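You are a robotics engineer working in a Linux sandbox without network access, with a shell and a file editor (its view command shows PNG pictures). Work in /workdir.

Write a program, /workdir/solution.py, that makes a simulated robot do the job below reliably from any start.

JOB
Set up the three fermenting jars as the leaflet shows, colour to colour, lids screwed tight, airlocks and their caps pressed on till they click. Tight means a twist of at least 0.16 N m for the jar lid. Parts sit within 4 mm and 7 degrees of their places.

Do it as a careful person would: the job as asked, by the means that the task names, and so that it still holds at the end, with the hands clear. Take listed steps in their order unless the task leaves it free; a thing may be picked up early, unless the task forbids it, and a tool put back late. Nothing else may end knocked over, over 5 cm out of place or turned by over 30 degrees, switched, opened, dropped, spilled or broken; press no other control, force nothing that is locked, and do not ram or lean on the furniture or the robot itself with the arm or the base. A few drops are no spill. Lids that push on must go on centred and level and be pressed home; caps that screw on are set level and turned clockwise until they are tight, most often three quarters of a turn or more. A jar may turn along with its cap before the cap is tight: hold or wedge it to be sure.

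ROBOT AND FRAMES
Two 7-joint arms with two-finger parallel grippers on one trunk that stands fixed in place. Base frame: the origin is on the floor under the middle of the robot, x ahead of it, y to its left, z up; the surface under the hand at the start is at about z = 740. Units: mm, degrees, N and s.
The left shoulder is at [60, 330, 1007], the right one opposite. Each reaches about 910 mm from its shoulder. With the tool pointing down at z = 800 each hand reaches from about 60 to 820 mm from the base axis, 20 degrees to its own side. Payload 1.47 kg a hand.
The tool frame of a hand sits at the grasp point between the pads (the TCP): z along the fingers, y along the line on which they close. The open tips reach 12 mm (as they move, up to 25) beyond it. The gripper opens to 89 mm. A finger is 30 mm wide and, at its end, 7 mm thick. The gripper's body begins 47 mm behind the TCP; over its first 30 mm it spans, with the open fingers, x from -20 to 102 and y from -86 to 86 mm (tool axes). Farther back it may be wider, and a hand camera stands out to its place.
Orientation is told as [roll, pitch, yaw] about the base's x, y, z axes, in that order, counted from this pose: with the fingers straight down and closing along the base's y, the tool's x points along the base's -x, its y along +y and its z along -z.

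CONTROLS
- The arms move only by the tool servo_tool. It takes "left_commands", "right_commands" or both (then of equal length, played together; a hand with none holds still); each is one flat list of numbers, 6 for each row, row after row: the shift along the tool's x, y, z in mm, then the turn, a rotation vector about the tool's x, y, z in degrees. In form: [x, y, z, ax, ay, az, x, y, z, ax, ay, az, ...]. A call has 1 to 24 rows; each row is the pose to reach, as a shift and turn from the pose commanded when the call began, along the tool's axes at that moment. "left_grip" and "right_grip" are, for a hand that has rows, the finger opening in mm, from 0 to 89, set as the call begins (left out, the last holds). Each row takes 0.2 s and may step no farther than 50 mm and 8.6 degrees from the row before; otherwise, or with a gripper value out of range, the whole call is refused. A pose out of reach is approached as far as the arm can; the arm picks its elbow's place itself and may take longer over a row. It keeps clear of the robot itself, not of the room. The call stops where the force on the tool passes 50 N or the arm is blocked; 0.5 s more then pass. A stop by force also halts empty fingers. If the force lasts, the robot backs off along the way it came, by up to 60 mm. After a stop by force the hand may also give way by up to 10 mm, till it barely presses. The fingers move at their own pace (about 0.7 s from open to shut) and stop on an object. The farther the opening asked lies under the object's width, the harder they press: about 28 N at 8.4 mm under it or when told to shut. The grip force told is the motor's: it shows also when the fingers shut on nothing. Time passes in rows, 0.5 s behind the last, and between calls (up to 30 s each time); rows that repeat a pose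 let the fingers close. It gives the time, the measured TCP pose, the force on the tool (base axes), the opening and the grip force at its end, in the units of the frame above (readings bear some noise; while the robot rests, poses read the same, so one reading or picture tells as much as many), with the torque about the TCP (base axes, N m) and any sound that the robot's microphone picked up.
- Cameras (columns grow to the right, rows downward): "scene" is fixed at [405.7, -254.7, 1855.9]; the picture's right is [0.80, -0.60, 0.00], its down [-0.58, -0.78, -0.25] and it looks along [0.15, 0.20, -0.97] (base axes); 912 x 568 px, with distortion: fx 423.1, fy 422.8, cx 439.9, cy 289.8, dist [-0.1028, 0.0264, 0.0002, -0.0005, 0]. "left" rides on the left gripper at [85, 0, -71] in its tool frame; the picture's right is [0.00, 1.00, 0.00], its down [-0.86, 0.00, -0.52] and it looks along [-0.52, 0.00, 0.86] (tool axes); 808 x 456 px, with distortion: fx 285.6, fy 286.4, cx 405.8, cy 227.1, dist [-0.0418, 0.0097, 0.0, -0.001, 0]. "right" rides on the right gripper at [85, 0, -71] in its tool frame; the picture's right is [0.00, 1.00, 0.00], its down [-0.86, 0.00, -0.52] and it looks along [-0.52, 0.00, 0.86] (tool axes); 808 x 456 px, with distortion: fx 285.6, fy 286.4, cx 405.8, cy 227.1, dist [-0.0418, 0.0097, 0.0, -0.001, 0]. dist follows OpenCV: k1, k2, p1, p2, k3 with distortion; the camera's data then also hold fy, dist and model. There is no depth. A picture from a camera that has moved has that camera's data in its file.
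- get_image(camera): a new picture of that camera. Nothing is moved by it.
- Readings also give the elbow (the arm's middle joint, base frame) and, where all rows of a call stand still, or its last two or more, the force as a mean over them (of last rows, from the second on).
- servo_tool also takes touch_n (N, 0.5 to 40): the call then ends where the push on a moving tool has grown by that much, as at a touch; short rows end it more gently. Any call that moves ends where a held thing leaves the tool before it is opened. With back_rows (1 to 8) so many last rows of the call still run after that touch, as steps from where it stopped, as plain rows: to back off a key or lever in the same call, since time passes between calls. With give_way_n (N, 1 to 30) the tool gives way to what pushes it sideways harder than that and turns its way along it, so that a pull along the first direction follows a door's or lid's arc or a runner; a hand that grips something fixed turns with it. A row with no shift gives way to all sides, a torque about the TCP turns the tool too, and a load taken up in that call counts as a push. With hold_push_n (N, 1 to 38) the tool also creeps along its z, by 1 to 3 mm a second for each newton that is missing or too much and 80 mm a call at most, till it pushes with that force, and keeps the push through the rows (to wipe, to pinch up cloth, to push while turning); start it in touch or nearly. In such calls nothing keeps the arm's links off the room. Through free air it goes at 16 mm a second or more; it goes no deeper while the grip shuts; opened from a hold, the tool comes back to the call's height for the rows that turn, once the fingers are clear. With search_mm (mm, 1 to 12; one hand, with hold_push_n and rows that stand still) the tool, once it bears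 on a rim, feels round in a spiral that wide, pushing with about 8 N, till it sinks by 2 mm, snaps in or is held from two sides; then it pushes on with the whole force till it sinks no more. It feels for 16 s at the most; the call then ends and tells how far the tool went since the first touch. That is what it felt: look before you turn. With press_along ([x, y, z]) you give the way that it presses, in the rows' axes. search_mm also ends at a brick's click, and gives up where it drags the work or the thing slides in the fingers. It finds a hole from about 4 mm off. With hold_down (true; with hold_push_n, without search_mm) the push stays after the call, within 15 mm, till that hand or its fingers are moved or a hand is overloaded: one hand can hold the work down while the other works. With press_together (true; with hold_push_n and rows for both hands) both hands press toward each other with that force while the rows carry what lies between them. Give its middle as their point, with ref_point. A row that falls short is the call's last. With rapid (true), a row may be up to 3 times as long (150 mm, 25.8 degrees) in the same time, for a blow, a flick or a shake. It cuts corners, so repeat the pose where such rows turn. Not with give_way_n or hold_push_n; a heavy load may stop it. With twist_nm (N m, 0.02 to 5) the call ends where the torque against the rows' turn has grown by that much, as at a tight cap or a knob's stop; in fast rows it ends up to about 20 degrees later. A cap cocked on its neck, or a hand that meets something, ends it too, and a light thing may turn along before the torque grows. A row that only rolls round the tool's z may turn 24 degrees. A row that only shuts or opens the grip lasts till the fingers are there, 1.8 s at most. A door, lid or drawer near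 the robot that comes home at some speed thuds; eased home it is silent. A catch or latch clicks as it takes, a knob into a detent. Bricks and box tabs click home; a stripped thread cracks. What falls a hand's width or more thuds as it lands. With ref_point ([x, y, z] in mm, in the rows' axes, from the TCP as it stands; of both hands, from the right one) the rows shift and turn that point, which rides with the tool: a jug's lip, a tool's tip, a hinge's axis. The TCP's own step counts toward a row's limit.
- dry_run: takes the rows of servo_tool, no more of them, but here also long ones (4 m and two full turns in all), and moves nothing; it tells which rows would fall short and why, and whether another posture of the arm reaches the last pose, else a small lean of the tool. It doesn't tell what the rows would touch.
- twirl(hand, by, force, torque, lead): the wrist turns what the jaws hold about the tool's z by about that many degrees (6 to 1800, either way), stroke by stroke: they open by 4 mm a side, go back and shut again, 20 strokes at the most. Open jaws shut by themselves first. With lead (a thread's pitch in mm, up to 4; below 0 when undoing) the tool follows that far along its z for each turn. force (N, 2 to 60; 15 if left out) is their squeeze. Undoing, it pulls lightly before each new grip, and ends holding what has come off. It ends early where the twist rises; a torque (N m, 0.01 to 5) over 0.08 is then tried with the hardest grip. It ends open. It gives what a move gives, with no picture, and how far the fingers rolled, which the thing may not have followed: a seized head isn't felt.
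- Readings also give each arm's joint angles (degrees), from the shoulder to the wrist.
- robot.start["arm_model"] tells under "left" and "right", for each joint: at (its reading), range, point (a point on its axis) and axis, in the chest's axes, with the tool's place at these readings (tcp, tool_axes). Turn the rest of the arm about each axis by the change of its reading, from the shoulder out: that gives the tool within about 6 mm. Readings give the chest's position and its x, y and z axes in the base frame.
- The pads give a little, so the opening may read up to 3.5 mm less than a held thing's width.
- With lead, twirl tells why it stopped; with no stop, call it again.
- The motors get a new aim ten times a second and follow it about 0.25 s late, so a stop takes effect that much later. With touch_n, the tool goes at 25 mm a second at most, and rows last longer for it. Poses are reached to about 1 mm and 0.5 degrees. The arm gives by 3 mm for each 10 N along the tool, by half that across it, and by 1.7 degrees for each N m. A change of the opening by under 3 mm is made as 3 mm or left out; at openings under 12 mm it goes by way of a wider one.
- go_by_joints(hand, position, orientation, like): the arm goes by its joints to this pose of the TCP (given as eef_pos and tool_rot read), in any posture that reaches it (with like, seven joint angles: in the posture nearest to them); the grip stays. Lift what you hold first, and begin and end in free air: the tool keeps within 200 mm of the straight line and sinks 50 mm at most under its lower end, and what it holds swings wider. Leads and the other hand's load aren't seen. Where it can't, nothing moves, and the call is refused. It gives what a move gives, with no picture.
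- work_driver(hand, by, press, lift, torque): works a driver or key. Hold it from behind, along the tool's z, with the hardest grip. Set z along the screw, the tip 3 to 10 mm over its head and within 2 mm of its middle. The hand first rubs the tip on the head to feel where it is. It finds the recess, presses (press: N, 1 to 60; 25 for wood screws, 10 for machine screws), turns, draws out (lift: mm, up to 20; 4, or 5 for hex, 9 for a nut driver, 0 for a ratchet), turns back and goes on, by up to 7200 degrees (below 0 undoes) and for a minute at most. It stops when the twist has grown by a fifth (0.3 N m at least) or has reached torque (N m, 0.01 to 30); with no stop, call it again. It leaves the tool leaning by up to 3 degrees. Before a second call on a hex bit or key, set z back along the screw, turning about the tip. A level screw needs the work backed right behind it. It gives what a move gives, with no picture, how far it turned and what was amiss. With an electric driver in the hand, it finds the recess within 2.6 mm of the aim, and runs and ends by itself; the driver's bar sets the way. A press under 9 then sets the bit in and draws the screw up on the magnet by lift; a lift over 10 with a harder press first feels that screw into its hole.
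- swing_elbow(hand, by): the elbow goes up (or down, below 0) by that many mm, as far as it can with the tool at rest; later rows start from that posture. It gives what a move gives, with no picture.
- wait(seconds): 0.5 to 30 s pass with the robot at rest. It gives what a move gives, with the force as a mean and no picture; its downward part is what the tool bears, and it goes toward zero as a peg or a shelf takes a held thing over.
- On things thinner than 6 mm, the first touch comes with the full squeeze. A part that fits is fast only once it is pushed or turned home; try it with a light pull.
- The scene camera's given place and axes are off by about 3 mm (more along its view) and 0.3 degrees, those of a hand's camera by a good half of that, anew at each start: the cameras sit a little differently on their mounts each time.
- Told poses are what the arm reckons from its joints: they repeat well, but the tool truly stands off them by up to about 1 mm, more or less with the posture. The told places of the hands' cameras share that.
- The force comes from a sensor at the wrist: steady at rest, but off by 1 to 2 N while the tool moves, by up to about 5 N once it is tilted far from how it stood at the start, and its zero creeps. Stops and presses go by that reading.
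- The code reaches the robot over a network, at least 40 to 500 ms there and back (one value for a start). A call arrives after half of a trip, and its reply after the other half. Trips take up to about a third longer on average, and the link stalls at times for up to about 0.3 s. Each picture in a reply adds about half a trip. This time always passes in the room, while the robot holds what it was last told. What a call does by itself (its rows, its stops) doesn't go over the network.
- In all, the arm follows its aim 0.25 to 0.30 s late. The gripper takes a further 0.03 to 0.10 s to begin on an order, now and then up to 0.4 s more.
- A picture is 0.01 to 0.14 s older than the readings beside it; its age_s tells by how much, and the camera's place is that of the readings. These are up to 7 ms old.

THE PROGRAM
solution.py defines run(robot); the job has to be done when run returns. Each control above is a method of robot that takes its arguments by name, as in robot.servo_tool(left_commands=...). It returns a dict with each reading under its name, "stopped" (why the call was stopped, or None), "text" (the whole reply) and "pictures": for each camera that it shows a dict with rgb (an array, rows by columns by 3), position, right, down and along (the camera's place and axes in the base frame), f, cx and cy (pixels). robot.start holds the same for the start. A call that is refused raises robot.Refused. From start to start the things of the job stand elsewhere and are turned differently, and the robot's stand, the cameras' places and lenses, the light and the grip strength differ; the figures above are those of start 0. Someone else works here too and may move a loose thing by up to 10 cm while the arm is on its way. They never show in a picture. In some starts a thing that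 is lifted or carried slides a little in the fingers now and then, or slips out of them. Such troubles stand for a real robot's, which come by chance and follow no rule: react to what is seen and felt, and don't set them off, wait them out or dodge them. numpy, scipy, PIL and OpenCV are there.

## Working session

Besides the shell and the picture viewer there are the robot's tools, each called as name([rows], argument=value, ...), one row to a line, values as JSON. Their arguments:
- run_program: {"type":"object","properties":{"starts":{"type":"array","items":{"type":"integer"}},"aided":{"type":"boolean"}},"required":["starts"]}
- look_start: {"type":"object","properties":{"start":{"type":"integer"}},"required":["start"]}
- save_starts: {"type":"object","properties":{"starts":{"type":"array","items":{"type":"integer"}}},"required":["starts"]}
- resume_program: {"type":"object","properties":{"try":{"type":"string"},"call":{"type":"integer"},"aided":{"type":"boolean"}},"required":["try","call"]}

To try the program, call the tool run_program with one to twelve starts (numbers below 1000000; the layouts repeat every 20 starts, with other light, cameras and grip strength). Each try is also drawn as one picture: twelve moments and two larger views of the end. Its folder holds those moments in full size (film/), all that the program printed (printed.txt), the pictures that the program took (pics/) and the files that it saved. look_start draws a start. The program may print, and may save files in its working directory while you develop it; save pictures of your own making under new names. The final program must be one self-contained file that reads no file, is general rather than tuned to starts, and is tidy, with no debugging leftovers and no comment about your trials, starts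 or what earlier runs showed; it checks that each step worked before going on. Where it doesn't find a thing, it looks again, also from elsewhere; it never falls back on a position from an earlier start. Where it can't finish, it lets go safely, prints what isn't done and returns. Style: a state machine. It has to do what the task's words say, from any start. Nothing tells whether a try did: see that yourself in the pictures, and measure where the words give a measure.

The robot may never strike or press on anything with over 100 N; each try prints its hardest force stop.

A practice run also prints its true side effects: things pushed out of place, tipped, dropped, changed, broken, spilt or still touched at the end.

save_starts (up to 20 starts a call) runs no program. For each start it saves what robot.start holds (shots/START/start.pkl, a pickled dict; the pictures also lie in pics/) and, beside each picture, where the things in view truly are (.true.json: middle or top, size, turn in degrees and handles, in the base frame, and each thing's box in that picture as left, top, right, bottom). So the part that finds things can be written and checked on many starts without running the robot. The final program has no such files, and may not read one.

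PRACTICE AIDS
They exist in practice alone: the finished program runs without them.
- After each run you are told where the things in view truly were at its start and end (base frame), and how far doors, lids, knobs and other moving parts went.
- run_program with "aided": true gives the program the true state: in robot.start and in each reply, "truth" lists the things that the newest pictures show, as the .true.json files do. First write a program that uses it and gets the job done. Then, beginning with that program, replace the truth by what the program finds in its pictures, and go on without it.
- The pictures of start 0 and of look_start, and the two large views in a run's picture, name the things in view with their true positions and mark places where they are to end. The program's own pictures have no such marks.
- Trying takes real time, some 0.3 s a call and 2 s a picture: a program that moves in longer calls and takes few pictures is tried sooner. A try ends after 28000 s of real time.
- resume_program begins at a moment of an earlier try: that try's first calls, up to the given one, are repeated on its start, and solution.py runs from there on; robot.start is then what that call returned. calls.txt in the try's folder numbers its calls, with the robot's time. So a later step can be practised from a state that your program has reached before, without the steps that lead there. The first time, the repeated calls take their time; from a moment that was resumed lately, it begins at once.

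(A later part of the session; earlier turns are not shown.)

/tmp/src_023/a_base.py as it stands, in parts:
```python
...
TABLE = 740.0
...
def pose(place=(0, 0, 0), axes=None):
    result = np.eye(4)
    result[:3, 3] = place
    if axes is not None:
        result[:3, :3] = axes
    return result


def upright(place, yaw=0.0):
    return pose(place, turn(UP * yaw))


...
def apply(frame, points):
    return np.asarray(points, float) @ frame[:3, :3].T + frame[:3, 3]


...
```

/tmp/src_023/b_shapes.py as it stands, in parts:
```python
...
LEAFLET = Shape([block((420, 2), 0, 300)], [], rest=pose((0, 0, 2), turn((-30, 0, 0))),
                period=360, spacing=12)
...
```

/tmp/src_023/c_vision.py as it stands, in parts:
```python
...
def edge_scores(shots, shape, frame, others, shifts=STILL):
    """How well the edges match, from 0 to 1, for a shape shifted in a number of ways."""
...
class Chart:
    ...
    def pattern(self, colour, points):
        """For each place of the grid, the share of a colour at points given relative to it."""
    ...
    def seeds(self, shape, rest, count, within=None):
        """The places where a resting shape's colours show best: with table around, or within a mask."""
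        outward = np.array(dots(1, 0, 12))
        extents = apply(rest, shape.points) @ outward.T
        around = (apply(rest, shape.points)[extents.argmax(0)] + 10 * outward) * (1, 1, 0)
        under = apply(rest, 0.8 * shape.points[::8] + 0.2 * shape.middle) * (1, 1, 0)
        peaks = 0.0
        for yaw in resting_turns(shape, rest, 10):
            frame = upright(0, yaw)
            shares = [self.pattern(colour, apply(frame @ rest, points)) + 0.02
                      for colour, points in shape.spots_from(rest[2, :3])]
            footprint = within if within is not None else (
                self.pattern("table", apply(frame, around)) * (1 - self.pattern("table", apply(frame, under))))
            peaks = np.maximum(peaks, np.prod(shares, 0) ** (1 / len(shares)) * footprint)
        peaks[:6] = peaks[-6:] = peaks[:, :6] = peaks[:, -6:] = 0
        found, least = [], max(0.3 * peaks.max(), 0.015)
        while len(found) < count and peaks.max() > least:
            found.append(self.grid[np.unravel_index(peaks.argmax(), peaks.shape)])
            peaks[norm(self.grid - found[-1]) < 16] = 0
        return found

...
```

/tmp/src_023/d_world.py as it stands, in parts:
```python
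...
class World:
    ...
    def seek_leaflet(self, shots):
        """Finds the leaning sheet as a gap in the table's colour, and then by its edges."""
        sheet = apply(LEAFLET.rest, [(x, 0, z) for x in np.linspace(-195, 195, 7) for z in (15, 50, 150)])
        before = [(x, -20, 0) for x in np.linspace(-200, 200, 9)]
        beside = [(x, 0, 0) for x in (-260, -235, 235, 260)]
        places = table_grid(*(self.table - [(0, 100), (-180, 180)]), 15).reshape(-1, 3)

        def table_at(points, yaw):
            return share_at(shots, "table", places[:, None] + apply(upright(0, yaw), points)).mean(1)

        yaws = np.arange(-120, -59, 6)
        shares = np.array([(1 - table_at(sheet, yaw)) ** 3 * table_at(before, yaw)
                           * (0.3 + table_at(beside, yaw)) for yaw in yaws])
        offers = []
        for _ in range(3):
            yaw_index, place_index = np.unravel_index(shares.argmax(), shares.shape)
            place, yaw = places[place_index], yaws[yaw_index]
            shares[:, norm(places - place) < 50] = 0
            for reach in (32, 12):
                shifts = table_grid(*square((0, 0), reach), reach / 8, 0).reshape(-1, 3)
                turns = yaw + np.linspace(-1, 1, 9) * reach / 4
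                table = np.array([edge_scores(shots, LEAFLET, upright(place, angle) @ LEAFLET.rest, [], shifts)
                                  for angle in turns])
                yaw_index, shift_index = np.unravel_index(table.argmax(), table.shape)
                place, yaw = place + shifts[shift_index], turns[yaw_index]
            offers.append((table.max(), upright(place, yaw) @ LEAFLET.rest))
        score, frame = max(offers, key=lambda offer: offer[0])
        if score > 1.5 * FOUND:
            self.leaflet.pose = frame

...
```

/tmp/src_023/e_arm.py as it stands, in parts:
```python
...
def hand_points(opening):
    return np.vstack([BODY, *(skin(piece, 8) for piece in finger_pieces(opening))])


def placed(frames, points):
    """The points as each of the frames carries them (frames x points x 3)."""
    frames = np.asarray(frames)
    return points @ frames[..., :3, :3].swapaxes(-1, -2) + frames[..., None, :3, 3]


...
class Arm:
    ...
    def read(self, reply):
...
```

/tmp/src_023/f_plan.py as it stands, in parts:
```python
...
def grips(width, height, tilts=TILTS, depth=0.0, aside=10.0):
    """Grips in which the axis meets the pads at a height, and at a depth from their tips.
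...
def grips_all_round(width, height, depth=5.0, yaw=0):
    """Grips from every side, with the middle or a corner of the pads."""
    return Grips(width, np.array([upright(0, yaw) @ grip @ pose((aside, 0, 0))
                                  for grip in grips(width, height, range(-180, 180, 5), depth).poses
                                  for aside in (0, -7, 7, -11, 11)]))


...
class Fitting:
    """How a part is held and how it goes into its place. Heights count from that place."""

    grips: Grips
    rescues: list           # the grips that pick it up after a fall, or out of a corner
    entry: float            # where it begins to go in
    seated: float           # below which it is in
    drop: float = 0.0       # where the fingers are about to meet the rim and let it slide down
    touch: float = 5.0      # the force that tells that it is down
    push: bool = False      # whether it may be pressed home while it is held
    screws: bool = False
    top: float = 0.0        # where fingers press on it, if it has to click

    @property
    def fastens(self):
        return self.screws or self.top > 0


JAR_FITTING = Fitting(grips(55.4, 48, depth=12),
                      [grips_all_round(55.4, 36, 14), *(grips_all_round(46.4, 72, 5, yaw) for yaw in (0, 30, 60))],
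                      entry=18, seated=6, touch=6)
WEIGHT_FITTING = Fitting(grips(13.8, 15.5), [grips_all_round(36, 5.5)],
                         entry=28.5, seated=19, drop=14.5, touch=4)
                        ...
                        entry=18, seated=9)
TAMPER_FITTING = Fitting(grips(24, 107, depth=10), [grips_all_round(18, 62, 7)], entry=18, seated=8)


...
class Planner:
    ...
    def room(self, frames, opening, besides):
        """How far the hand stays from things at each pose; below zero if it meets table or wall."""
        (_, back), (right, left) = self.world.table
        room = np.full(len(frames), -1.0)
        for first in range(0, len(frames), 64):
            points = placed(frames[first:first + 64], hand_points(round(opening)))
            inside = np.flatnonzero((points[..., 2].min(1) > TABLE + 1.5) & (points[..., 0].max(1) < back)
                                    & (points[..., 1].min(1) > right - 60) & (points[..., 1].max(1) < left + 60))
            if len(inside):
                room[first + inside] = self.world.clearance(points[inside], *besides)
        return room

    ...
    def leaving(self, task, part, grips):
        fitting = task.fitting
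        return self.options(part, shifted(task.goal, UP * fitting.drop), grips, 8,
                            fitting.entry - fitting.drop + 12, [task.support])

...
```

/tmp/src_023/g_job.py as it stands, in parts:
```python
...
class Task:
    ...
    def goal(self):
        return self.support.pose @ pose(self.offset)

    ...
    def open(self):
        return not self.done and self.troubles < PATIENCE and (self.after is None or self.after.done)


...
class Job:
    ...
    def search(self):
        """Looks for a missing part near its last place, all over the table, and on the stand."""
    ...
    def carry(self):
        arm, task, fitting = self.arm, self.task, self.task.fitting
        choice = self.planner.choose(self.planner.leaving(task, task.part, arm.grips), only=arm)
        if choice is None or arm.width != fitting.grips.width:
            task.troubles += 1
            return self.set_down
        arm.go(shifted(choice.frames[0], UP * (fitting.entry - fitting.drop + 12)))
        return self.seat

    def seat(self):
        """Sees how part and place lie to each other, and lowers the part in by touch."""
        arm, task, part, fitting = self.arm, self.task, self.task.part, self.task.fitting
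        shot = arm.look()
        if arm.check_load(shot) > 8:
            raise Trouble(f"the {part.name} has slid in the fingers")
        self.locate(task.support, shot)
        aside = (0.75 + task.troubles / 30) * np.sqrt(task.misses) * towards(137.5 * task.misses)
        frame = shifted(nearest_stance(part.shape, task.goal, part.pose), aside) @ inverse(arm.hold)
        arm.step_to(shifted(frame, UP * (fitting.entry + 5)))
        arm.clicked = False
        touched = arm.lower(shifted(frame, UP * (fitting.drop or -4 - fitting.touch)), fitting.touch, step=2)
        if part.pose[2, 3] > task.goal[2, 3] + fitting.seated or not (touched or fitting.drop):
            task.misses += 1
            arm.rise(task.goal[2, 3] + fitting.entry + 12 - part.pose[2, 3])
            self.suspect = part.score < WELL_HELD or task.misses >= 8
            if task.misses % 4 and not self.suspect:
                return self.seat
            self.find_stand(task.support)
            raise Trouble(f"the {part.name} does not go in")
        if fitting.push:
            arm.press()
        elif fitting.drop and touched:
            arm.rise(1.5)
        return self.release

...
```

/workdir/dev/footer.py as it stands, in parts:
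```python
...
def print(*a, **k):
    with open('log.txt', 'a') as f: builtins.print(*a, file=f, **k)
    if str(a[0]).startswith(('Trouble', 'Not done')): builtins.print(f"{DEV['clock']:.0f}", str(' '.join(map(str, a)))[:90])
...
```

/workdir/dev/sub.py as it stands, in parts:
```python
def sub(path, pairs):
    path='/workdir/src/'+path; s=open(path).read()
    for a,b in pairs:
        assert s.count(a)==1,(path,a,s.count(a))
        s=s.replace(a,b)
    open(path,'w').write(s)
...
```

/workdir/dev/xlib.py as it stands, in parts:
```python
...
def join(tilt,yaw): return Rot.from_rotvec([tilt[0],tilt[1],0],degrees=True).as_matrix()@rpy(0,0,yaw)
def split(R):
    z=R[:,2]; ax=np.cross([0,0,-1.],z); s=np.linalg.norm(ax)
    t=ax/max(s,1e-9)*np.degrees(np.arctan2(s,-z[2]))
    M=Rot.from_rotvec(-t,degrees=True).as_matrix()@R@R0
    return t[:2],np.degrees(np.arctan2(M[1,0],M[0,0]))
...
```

```bash
cd /workdir; cat dev/footer.py; cat dev/show.sh; cat /tmp/z.py; cat /tmp/v.py
```

```text
# ---- development hooks
import pickle, time, traceback
np.set_printoptions(suppress=True, linewidth=200, precision=1)
import builtins
def print(*a, **k):
    with open('log.txt', 'a') as f: builtins.print(*a, file=f, **k)
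    if str(a[0]).startswith(('Trouble', 'Not done')): builtins.print(f"{DEV['clock']:.0f}", str(' '.join(map(str, a)))[:90])
DEV = dict(job=None, n=0, clock=0, truth=None, state='', skip=SKIP_STEPS)
_read = Arm.read
def read(self, reply):
    _read(self, reply)
    DEV['clock'] = reply.get('clock', 0); DEV['reply'] = reply
    extra = [l[:150] for l in reply['text'].split('\n') if l.startswith(('heard', 'stopped', 'fingers', 'strokes', 'short', 'row', 'note')) and 'as much as was asked' not in l]
    if extra: print('      *', extra)
    return reply
Arm.read = read
def brief(a):
    yaw, lean = yaw_and_lean(a.at[:3, :3])
    return f"{a.side[0]} {a.at[:3,3]} yaw {yaw:.0f} lean {norm(lean):.0f} o {a.opening} j {np.round(a.joints).astype(int).tolist()}"
_look = Arm.look
def look(self):
    shot = _look(self); job = DEV['job']; w = job.world; DEV['n'] += 1
    p = dict(shot.picture); p['rgb'] = cv2.imencode('.png', p['rgb'])[1]
    task = job.task
    pickle.dump(dict(pic=p, side=self.side, at=self.at, joints=self.joints, opening=self.opening, error=self.camera.error, colours=self.camera.table_colours[:], state=DEV['state'],
                     poses=[None if t.pose is None else t.pose.copy() for t in w.things], on_stand=[w.things.index(t) for t in w.on_stand], table=w.table,
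                     part=w.things.index(task.part) if task and task.part else None, support=w.things.index(task.support) if task and task.support in w.things else None,
                     hold=self.hold if self.load else None, truth=DEV['truth']), open(f"x{DEV['n']:03d}_{DEV['state']}.pkl", 'wb'))
    return shot
Arm.look = look
def off_truth(t):
    T = DEV['truth']
    if not T or t.pose is None: return ''
    T = [q for q in T if t.name.split()[-1].replace('airlock', 'cup') in q['name'].split()[-1]] or T
    near = min(T, key=lambda q: norm(t.middle - q['centre']))
    if norm(np.array(near['centre']) - t.middle) > 40: return ''
    return f" true-est {np.array(near['centre']) - t.middle}" + (f" tilt {near.get('tilt')}" if near.get('tilt') else '')
_lower = Arm.lower
def lower(self, goal, force, step=4.0):
    before = self.at[:3, 3] - goal[:3, 3]
    r = _lower(self, goal, force, step); task = DEV['job'].task
    h = f"part-goal {self.load.pose[:3,3] - task.goal[:3,3]}" if self.load else ''
    print(f"      lower {force:.0f} from {before} to {self.at[:3,3] - goal[:3,3]} touch {r} {h} F {self.force} M {DEV['reply'][self.side + '_moment']} o {self.opening}")
    return r
Arm.lower = lower
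_check = Arm.check_load
def check_load(self, shot):
    before = self.hold; r = _check(self, shot)
    d = np.r_[apply(self.hold, self.load.shape.middle) - apply(before, self.load.shape.middle), turn_vector(self.hold[:3, :3] @ before[:3, :3].T)]
    print(f"      x{DEV['n']} in hand {self.load.name} {d} score {edge_scores([shot], self.load.shape, self.load.pose, self.world.known(self.load))[0]:.2f}{off_truth(self.load)}"); return r
Arm.check_load = check_load
_measure = World.measure
def measure(self, thing, shots, *a, **k):
    before = thing.pose; r = _measure(self, thing, shots, *a, **k); task = DEV['job'].task
    if not r or thing is not self.stand and task and thing in (task.part, task.support) or norm(thing.middle - apply(before, thing.shape.middle)) > 1.2:
        print(f"      x{DEV['n']} measure {thing.name} {r} {thing.score:.2f} moved {apply(thing.pose, thing.shape.middle) - apply(before, thing.shape.middle)} {turn_vector(thing.pose[:3,:3] @ before[:3,:3].T)}{off_truth(thing)}")
    return r
World.measure = measure
_snap = snap
def snap(thing, shots, others):
    before = thing.pose; _snap(thing, shots, others); d = apply(thing.pose, thing.shape.middle) - apply(before, thing.shape.middle)
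    if norm(d) > 0.8: print(f"      snap {thing.name} {d}{off_truth(thing)}")
_sits = World.sits
def sits(self, part, *a):
    r = _sits(self, part, *a); print(f"      x{DEV['n']} sits {part.name} {r} {part.score:.2f}{off_truth(part)}"); return r
World.sits = sits
_seek = World.seek
def seek(self, things, *a, **k):
    todo = [t for t in things if t.pose is None]; _seek(self, things, *a, **k)
    if todo: print('      seek', '; '.join(f"{t.name} " + ('-' if t.pose is None else f"{t.middle[:2].round()} {t.score:.2f}" + (f" TIPPED {t.tipped:.0f}" if t.fallen else '') + (off_truth(t) if DEV['state'] == 'search' else '')) for t in todo))
World.seek = seek
_straighten = Arm.straighten
def straighten(self):
    j = self.joints; _straighten(self); print('      straighten', j.round(), '->', brief(self))
Arm.straighten = straighten
_raise = Arm.raise_elbow
def raise_elbow(self):
    j = self.joints; _raise(self)
    if j is not self.joints: print('      elbow', j.round(), '->', self.joints.round())
Arm.raise_elbow = raise_elbow
def logged(name):
    old = getattr(Job, name)
    def state(self):
        DEV['job'], DEV['state'] = self, name
        if 'get' not in DEV:
            DEV['get'] = self.robot.get_image
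            def get_image(**k):
                r = DEV['get'](**k); DEV['truth'] = r.get('truth'); return r
            self.robot.get_image = get_image
        r = old(self); task = self.task
        if name == 'finish': import resource; print('MB', resource.getrusage(resource.RUSAGE_SELF).ru_maxrss // 1000, 'cpu', time.process_time())
        if name == 'survey':
            print('table', self.world.table.ravel(), 'cameras', [np.round(a.camera.error, 2).tolist() for a in self.arms], 'missing', [t.name for t in self.world.missing()])
            for step in DEV['skip']:
                for t in self.steps[step]: t.done, t.part = True, t.parts[0]; self.inspected = True
        if name in ('plan', 'make_way') and r == self.approach:
            c = self.choice
            print(f"== {DEV['clock']:.0f} cpu {time.process_time():.0f} {task.part.name} at {task.part.middle} -> {task.support.name}: {c.arm.side} w {c.width} cost {c.cost:.1f} leans {[round(angle_between(f[:3,2], -UP)) for f in c.frames]} psi {[round(c.arm.linkage.twist(f)) for f in c.frames]}" + ('' if self.spot is None else f" VIA {self.spot[:3,3]}"))
        elif name not in ('choose', 'fasten', 'plan', 'release'):
            print(f"   {DEV['clock']:.0f} {name} {brief(self.arm)}")
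        return r
    setattr(Job, name, state)
for name in 'survey search choose plan make_way take_back drag approach grasp set_down carry seat release fasten screw press verify inspect recover finish'.split():
    logged(name)
#!/bin/bash
# show.sh RUN FROM TO [width]
f=runs/$1/log.txt; [ -f $f ] || f=runs/$1/printed.txt
sed -n "$2,$3p" $f | sed -E 's/ cpu [0-9]+//; s/ +/ /g; s/\[ /[/g; s/ \]/]/g; s/-0\.([] ])/0\1/g; s/0\.([] ])/0\1/g; s/ M \[[^]]*\]//; s/lower ([0-9]+) from \[[^]]*\]/lower \1/' | cut -c1-${4:-150}
exec(open('/workdir/dev/vis.py').read())
run=sys.argv[1]; name=sys.argv[2]; ims=[]
for a in sys.argv[3:]:
    n,_,m=a.partition(':')
    shot,w,d=load_x(f'/workdir/runs/{run}/x{int(n):03d}')
    if m: w=load_x(f'/workdir/runs/{run}/x{int(m):03d}')[1]
    t=[t for t in w.things if t.name==name][0]
    r=int(np.clip(t.shape.size*286/norm(t.middle-shot.place)*1.35,30,110))
    im=zoom(shot,[t],t.middle,r=r,s=200/r,others=w.known()); cv2.putText(im,f"{n} {d['state']}",(5,20),0,0.7,(255,255,255),2)
    ims.append(im)
grid(ims,4)
exec(open('/workdir/dev/vis.py').read())
run=sys.argv[1]; ims=[]
for n in sys.argv[2:]:
    shot,w,d=load_x(f'/workdir/runs/{run}/x{int(n):03d}')
    im=draw(shot,w.known(),1); cv2.putText(im,f"{n} {d['state']}",(5,20),0,0.7,(255,255,255),2)
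    ims.append(im)
grid(ims,2)
```

```bash
cd /workdir; export OMP_NUM_THREADS=1; dev/show.sh 023_start116 295 336 190; python3 /tmp/z.py 023_start116 tamper 81 82 83 84 85 91 92 93
```

```text
== 868 tamper at [400 -280 798.5] -> stand: right w 24 cost 0.1 leans [0, 0] psi [-1, -88]
 x81 measure tamper True 0.53 moved [-1.7 0.4 0] [0 0 0]
 873 approach r [399.9 -279.9 926.] yaw -173 lean 0 o 38.0 j [10, -22, -1, 146, -1, 56, 2]
 lower 5 to [0.5 0.5 0.3] touch False F [-0.7 -0.3 0.3] o 38.0
 879 grasp r [398.8 -279.1 862.5] yaw -173 lean 0 o 23.6 j [10, -15, -2, 152, 0, 43, 1]
 886 carry r [577.8 -160.9 905.3] yaw 110 lean 1 o 23.6 j [10, 17, 9, 106, -3, 57, 90]
 x82 in hand tamper [3.4 0.1 -0.1 0 3.6 0] score 0.43
 lower 5 to [0.1 -0.4 26.4] touch True part-goal [0 -0.7 17.4] F [-0.2 0.1 0.1] o 24.0
 890 seat r [577.6 -162.2 904.3] yaw 110 lean 4 o 24.0 j [8, 18, 9, 105, 1, 58, 87]
 x83 in hand tamper [3.1 0 -0.5 0 4. 0] score 0.36
 lower 5 to [0 0 26.6] touch True part-goal [-0.9 1.3 17.6] F [-0.1 0.4 -0.2] o 24.0
 894 seat r [577.7 -162.2 903.4] yaw 110 lean 8 o 24.0 j [6, 18, 10, 105, 6, 58, 83]
 x84 in hand tamper [3.3 -0.1 -0.5 0 4.4 0] score 0.32
 lower 5 to [0.5 -0.3 26.3] touch True part-goal [0.8 -1. 17.3] F [-0.2 -0.3 0.2] o 24.0
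 899 seat r [579.9 -165.3 903.6] yaw 110 lean 12 o 24.0 j [4, 19, 10, 104, 10, 59, 78]
 x85 in hand tamper [3.4 0 -0.8 0 3.4 0] score 0.31
 lower 5 to [0.2 0.2 26.7] touch True part-goal [1.4 1. 17.7] F [0.6 0.5 -1.] o 23.6
Trouble: the tamper does not go in
 917 recover r [579.2 -24.7 1051.6] yaw -29 lean 0 o 23.6 j [1, 34, 47, 66, -24, 89, -108]
 926 carry r [578.5 -164. 903.5] yaw 103 lean 15 o 23.6 j [-3, 18, 17, 106, 12, 57, 84]
 x89 in hand tamper [3.2 -0.1 -1.2 0.1 5.2 0] score 0.32
 lower 5 to [0.4 -0.4 26.1] touch True part-goal [-1.5 -0.7 17.1] F [0.5 0.1 -0.5] o 23.6
 931 seat r [577.9 -167.1 903.] yaw 103 lean 21 o 23.6 j [-6, 19, 17, 106, 18, 58, 78]
 x90 in hand tamper [3.2 0 -1.3 0 4.1 0] score 0.29
 lower 5 to [0.1 -0.1 25.6] touch True part-goal [1.2 -0.6 16.7] F [0.3 0.1 0.4] o 23.6
 935 seat r [581.2 -168.4 902.4] yaw 103 lean 25 o 23.6 j [-8, 20, 18, 105, 22, 59, 74]
 x91 in hand tamper [3.3 0 -1.5 0 5.8 0] score 0.29
 lower 5 to [0.5 -0.2 26.] touch True part-goal [-0.3 1.8 17.] F [0.2 -0.3 0.3] o 23.6
 940 seat r [580.2 -167.6 901.4] yaw 103 lean 31 o 23.6 j [-10, 22, 19, 105, 27, 61, 70]
 x92 in hand tamper [-6.1 0.1 2.7 -0.1 -8.5 0] score 0.39
Trouble: the tamper has slid in the fingers
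 941 recover r [579.4 -167.3 913.6] yaw 103 lean 31 o 23.6 j [-10, 20, 19, 104, 27, 62, 71]
 945 carry r [580.6 -167.3 902.8] yaw 110 lean 22 o 23.6 j [-6, 22, 18, 102, 17, 62, 72]
 x93 in hand tamper [-0.3 0 -0.1 -0.1 -0.5 0] score 0.44
 lower 5 to [0.6 -0.2 9.] touch True part-goal [-0.5 -1.9 0.1] F [0.3 -0.2 0.3] o 23.2
 950 seat r [580.4 -168.6 872.7] yaw 110 lean 22 o 23.2 j [-5, 24, 17, 104, 17, 58, 70]
 x94 sits tamper True 0.31
 955 verify r [579.2 -160.5 942.5] yaw 110 lean 0 o 32.4 j [5, 16, 15, 102, -4, 63, 91]
 x97 sits slate True 0.44
 x97 sits tamper True 0.51
 966 inspect r [579.4 -25.2 1000.2] yaw -30 lean 0 o 32.4 j [-6, 36, 54, 76, -29, 82, -104]
 elbow [-6. 36. 54. 76. -29. 82. -104.] -> [7. 30 33. 76. -16. 79. -111.]
```

View /tmp/s.png

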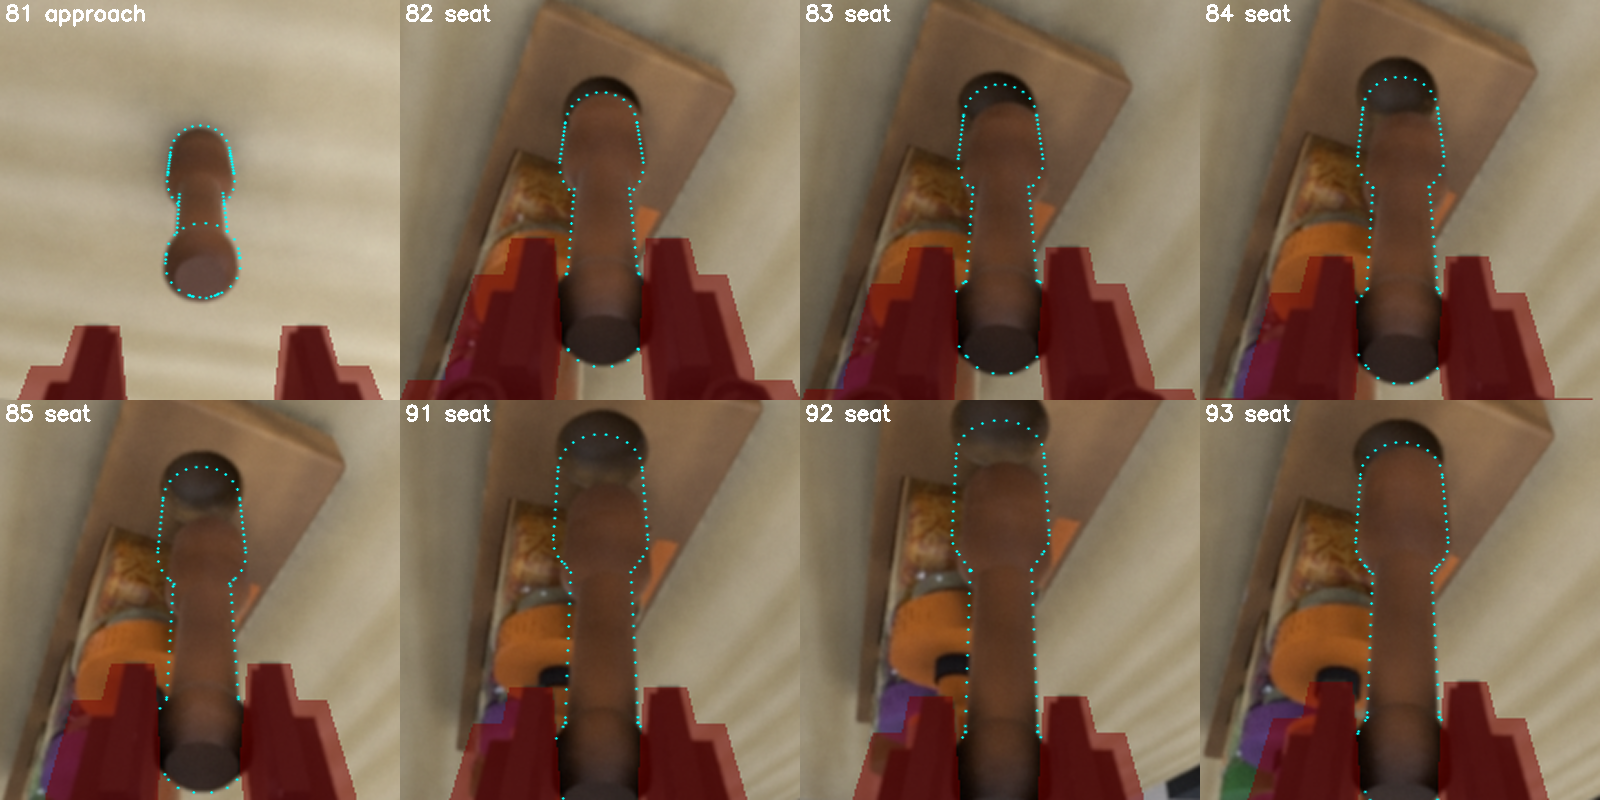

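```bash
cd /workdir; python3 - <<'E'
import glob,re,collections
for name in ('tamper','slate'):
    rows=[]
    for f in sorted(glob.glob('runs/0[12][0-9]_start*/log.txt')):
        run=f.split('/')[1]
        if int(run[:3]) not in (16,18,19,20,21,23): continue
        L=open(f).read().split('\n')
        fits=[]
        for i,l in enumerate(L):
            if f'in hand {name}' in l:
                nxt=' '.join(L[i+1:i+5])
                if re.search(r'part-goal \[\s*-?\d\.\d*\s+-?\d\.\d*\s',nxt):
                    v=[float(x) for x in re.search(r'\[(.*?)\]',l).group(1).split()]
                    fits.append((v[4],float(re.search(r'score ([\d.]+)',l).group(1))))
        rows.append((run,fits))
    print(name, collections.Counter(len(f) for _,f in rows))
    print('  first turn', sorted(round(f[0][0],1) for _,f in rows if f))
    for r,f in rows:
        if len(f)>1: print('  ',r,f)
E
```

```text
tamper Counter({1: 33, 0: 8, 2: 1, 8: 1})
  first turn [-0.8, -0.4, -0.2, -0.2, -0.1, -0.1, -0.1, 0.0, 0.0, -0.0, 0.0, -0.0, 0.1, 0.1, 0.1, 0.1, 0.1, 0.1, 0.2, 0.2, 0.3, 0.3, 0.3, 0.3, 0.3, 0.3, 0.4, 0.5, 0.6, 0.7, 0.7, 0.8, 0.9, 1.2, 3.6]
   019_start35 [(-0.2, 0.45), (-0.2, 0.45)]
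   023_start116 [(3.6, 0.43), (4.0, 0.36), (4.4, 0.32), (3.4, 0.31), (5.2, 0.32), (4.1, 0.29), (5.8, 0.29), (-0.5, 0.44)]
slate Counter({1: 33, 0: 7, 3: 2, 2: 1})
  first turn [-3.1, -0.8, -0.5, -0.4, -0.4, -0.4, -0.4, -0.4, -0.4, -0.4, -0.3, -0.3, -0.3, -0.1, -0.1, -0.1, -0.1, 0.0, 0.0, -0.0, 0.0, 0.0, 0.1, 0.1, 0.1, 0.1, 0.1, 0.2, 0.2, 0.2, 0.3, 0.4, 0.4, 0.4, 0.5, 0.6]
   018_start13 [(0.1, 0.43), (0.2, 0.47), (-0.3, 0.48)]
   018_start6 [(0.1, 0.41), (0.1, 0.46)]
   019_start39 [(-3.1, 0.53), (1.2, 0.52), (0.6, 0.52)]
```

```bash
cd /workdir; python3 - <<'E'
exec(open('dev/sub.py').read())
sub('src/f_plan.py',[
("    seated: float           # below which it is in\n","    seated: float           # below which it is in\n    gap: float = 12.0       # how far over the entry it is held to be looked at\n"),
("""    @property
    def fastens(self):""","""    @property
    def hover(self):
        return self.entry + self.gap

    @property
    def fastens(self):"""),
("TAMPER_FITTING = Fitting(grips(24, 107, depth=10), [grips_all_round(18, 62, 7)], entry=18, seated=8)",
 "TAMPER_FITTING = Fitting(grips(24, 107, depth=10), [grips_all_round(18, 62, 7)],\n                         entry=18, seated=8, gap=55)"),
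("fitting.entry - fitting.drop + 12, [task.support])","fitting.hover - fitting.drop, [task.support])"),
])
sub('src/g_job.py',[
("UP * (fitting.entry - fitting.drop + 12)","UP * (fitting.hover - fitting.drop)"),
("task.goal[2, 3] + fitting.entry + 12 - part.pose[2, 3]","task.goal[2, 3] + fitting.hover - part.pose[2, 3]"),
])
E
diff -r src /tmp/src_023; ./build.sh dev; awk '{ if (length($0)>110) print FILENAME": "FNR": "length($0) }' src/*.py
```

```text
2276 solution.py
src/c_vision.py: 354: 111
src/d_world.py: 66: 111
src/f_plan.py: 54: 115
src/f_plan.py: 99: 113Traceback (most recent call last):
  File "<stdin>", line 2, in <module>
  File "<string>", line 2, in sub
FileNotFoundError: [Errno 2] No such file or directory: '/workdir/src/src/f_plan.py'
```

```bash
cd /workdir; cat dev/sub.py; python3 - <<'E'
exec(open('dev/sub.py').read())
sub('f_plan.py',[
("    seated: float           # below which it is in\n","    seated: float           # below which it is in\n    gap: float = 12.0       # how far over the entry it is held to be looked at\n"),
("""    @property
    def fastens(self):""","""    @property
    def hover(self):
        return self.entry + self.gap

    @property
    def fastens(self):"""),
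("TAMPER_FITTING = Fitting(grips(24, 107, depth=10), [grips_all_round(18, 62, 7)], entry=18, seated=8)",
 "TAMPER_FITTING = Fitting(grips(24, 107, depth=10), [grips_all_round(18, 62, 7)],\n                         entry=18, seated=8, gap=55)"),
("fitting.entry - fitting.drop + 12, [task.support])","fitting.hover - fitting.drop, [task.support])"),
("""                      [grips_all_round(55.4, 36, 14), *(grips_all_round(46.4, 72, 5, yaw) for yaw in (0, 30, 60))],
""","""                      [grips_all_round(55.4, 36, 14),
                       *(grips_all_round(46.4, 72, 5, yaw) for yaw in (0, 30, 60))],
"""),
("""            points = placed(frames[first:first + 64], hand_points(round(opening)))
            inside = np.flatnonzero((points[..., 2].min(1) > TABLE + 1.5) & (points[..., 0].max(1) < back)
                                    & (points[..., 1].min(1) > right - 60) & (points[..., 1].max(1) < left + 60))
""","""            points = placed(frames[first:first + 64], hand_points(round(opening)))
            low, high = points.min(1), points.max(1)
            inside = np.flatnonzero((low[:, 2] > TABLE + 1.5) & (high[:, 0] < back)
                                    & (low[:, 1] > right - 60) & (high[:, 1] < left + 60))
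"""),
])
sub('g_job.py',[
("UP * (fitting.entry - fitting.drop + 12)","UP * (fitting.hover - fitting.drop)"),
("task.goal[2, 3] + fitting.entry + 12 - part.pose[2, 3]","task.goal[2, 3] + fitting.hover - part.pose[2, 3]"),
])
sub('c_vision.py',[
("""            footprint = within if within is not None else (
                self.pattern("table", apply(frame, around)) * (1 - self.pattern("table", apply(frame, under))))
""","""            footprint = within
            if within is None:
                footprint = (self.pattern("table", apply(frame, around))
                             * (1 - self.pattern("table", apply(frame, under))))
"""),
])
sub('d_world.py',[
("""                table = np.array([edge_scores(shots, LEAFLET, upright(place, angle) @ LEAFLET.rest, [], shifts)
                                  for angle in turns])
""","""                frames = [upright(place, angle) @ LEAFLET.rest for angle in turns]
                table = np.array([edge_scores(shots, LEAFLET, frame, [], shifts) for frame in frames])
"""),
])
E
diff -r src /tmp/src_023 | grep -c '^[<>]'; ./build.sh dev; awk '{ if (length($0)>110) print FILENAME": "FNR": "length($0) }' src/*.py; grep -n "Fitting(" src/f_plan.py | head -20
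```

```text
def sub(path, pairs):
    path='/workdir/src/'+path; s=open(path).read()
    for a,b in pairs:
        assert s.count(a)==1,(path,a,s.count(a))
        s=s.replace(a,b)
    open(path,'w').write(s)
def between(path, start, end, text):
    path='/workdir/src/'+path; s=open(path).read(); assert s.count(start)==1,(start,s.count(start))
    i=s.index(start); j=s.index(end,i+len(start)) if end else len(s)
    open(path,'w').write(s[:i]+text+s[j:])
32
2286 solution.py
58:JAR_FITTING = Fitting(grips(55.4, 48, depth=12),
62:WEIGHT_FITTING = Fitting(grips(13.8, 15.5), [grips_all_round(36, 5.5)],
64:LID_FITTING = Fitting(grips(52, 2.5), [grips_all_round(52, 7)], entry=12.5, seated=9, screws=True)
66:CUP_FITTING = Fitting(grips(33.6, 49, (-45, -60, -35, -90, -105, 90, 105, 120, 135), depth=6),
69:BELL_FITTING = Fitting(grips(18.8, 22), [grips_all_round(18.8, height, 4) for height in (23, 8)],
71:CAP_FITTING = Fitting(grips(39.4, 2.5), [grips_all_round(39.4, 3, 4)],
73:SLATE_FITTING = Fitting(grips(5.8, 47, depth=10),
76:TAMPER_FITTING = Fitting(grips(24, 107, depth=10), [grips_all_round(18, 62, 7)],
```

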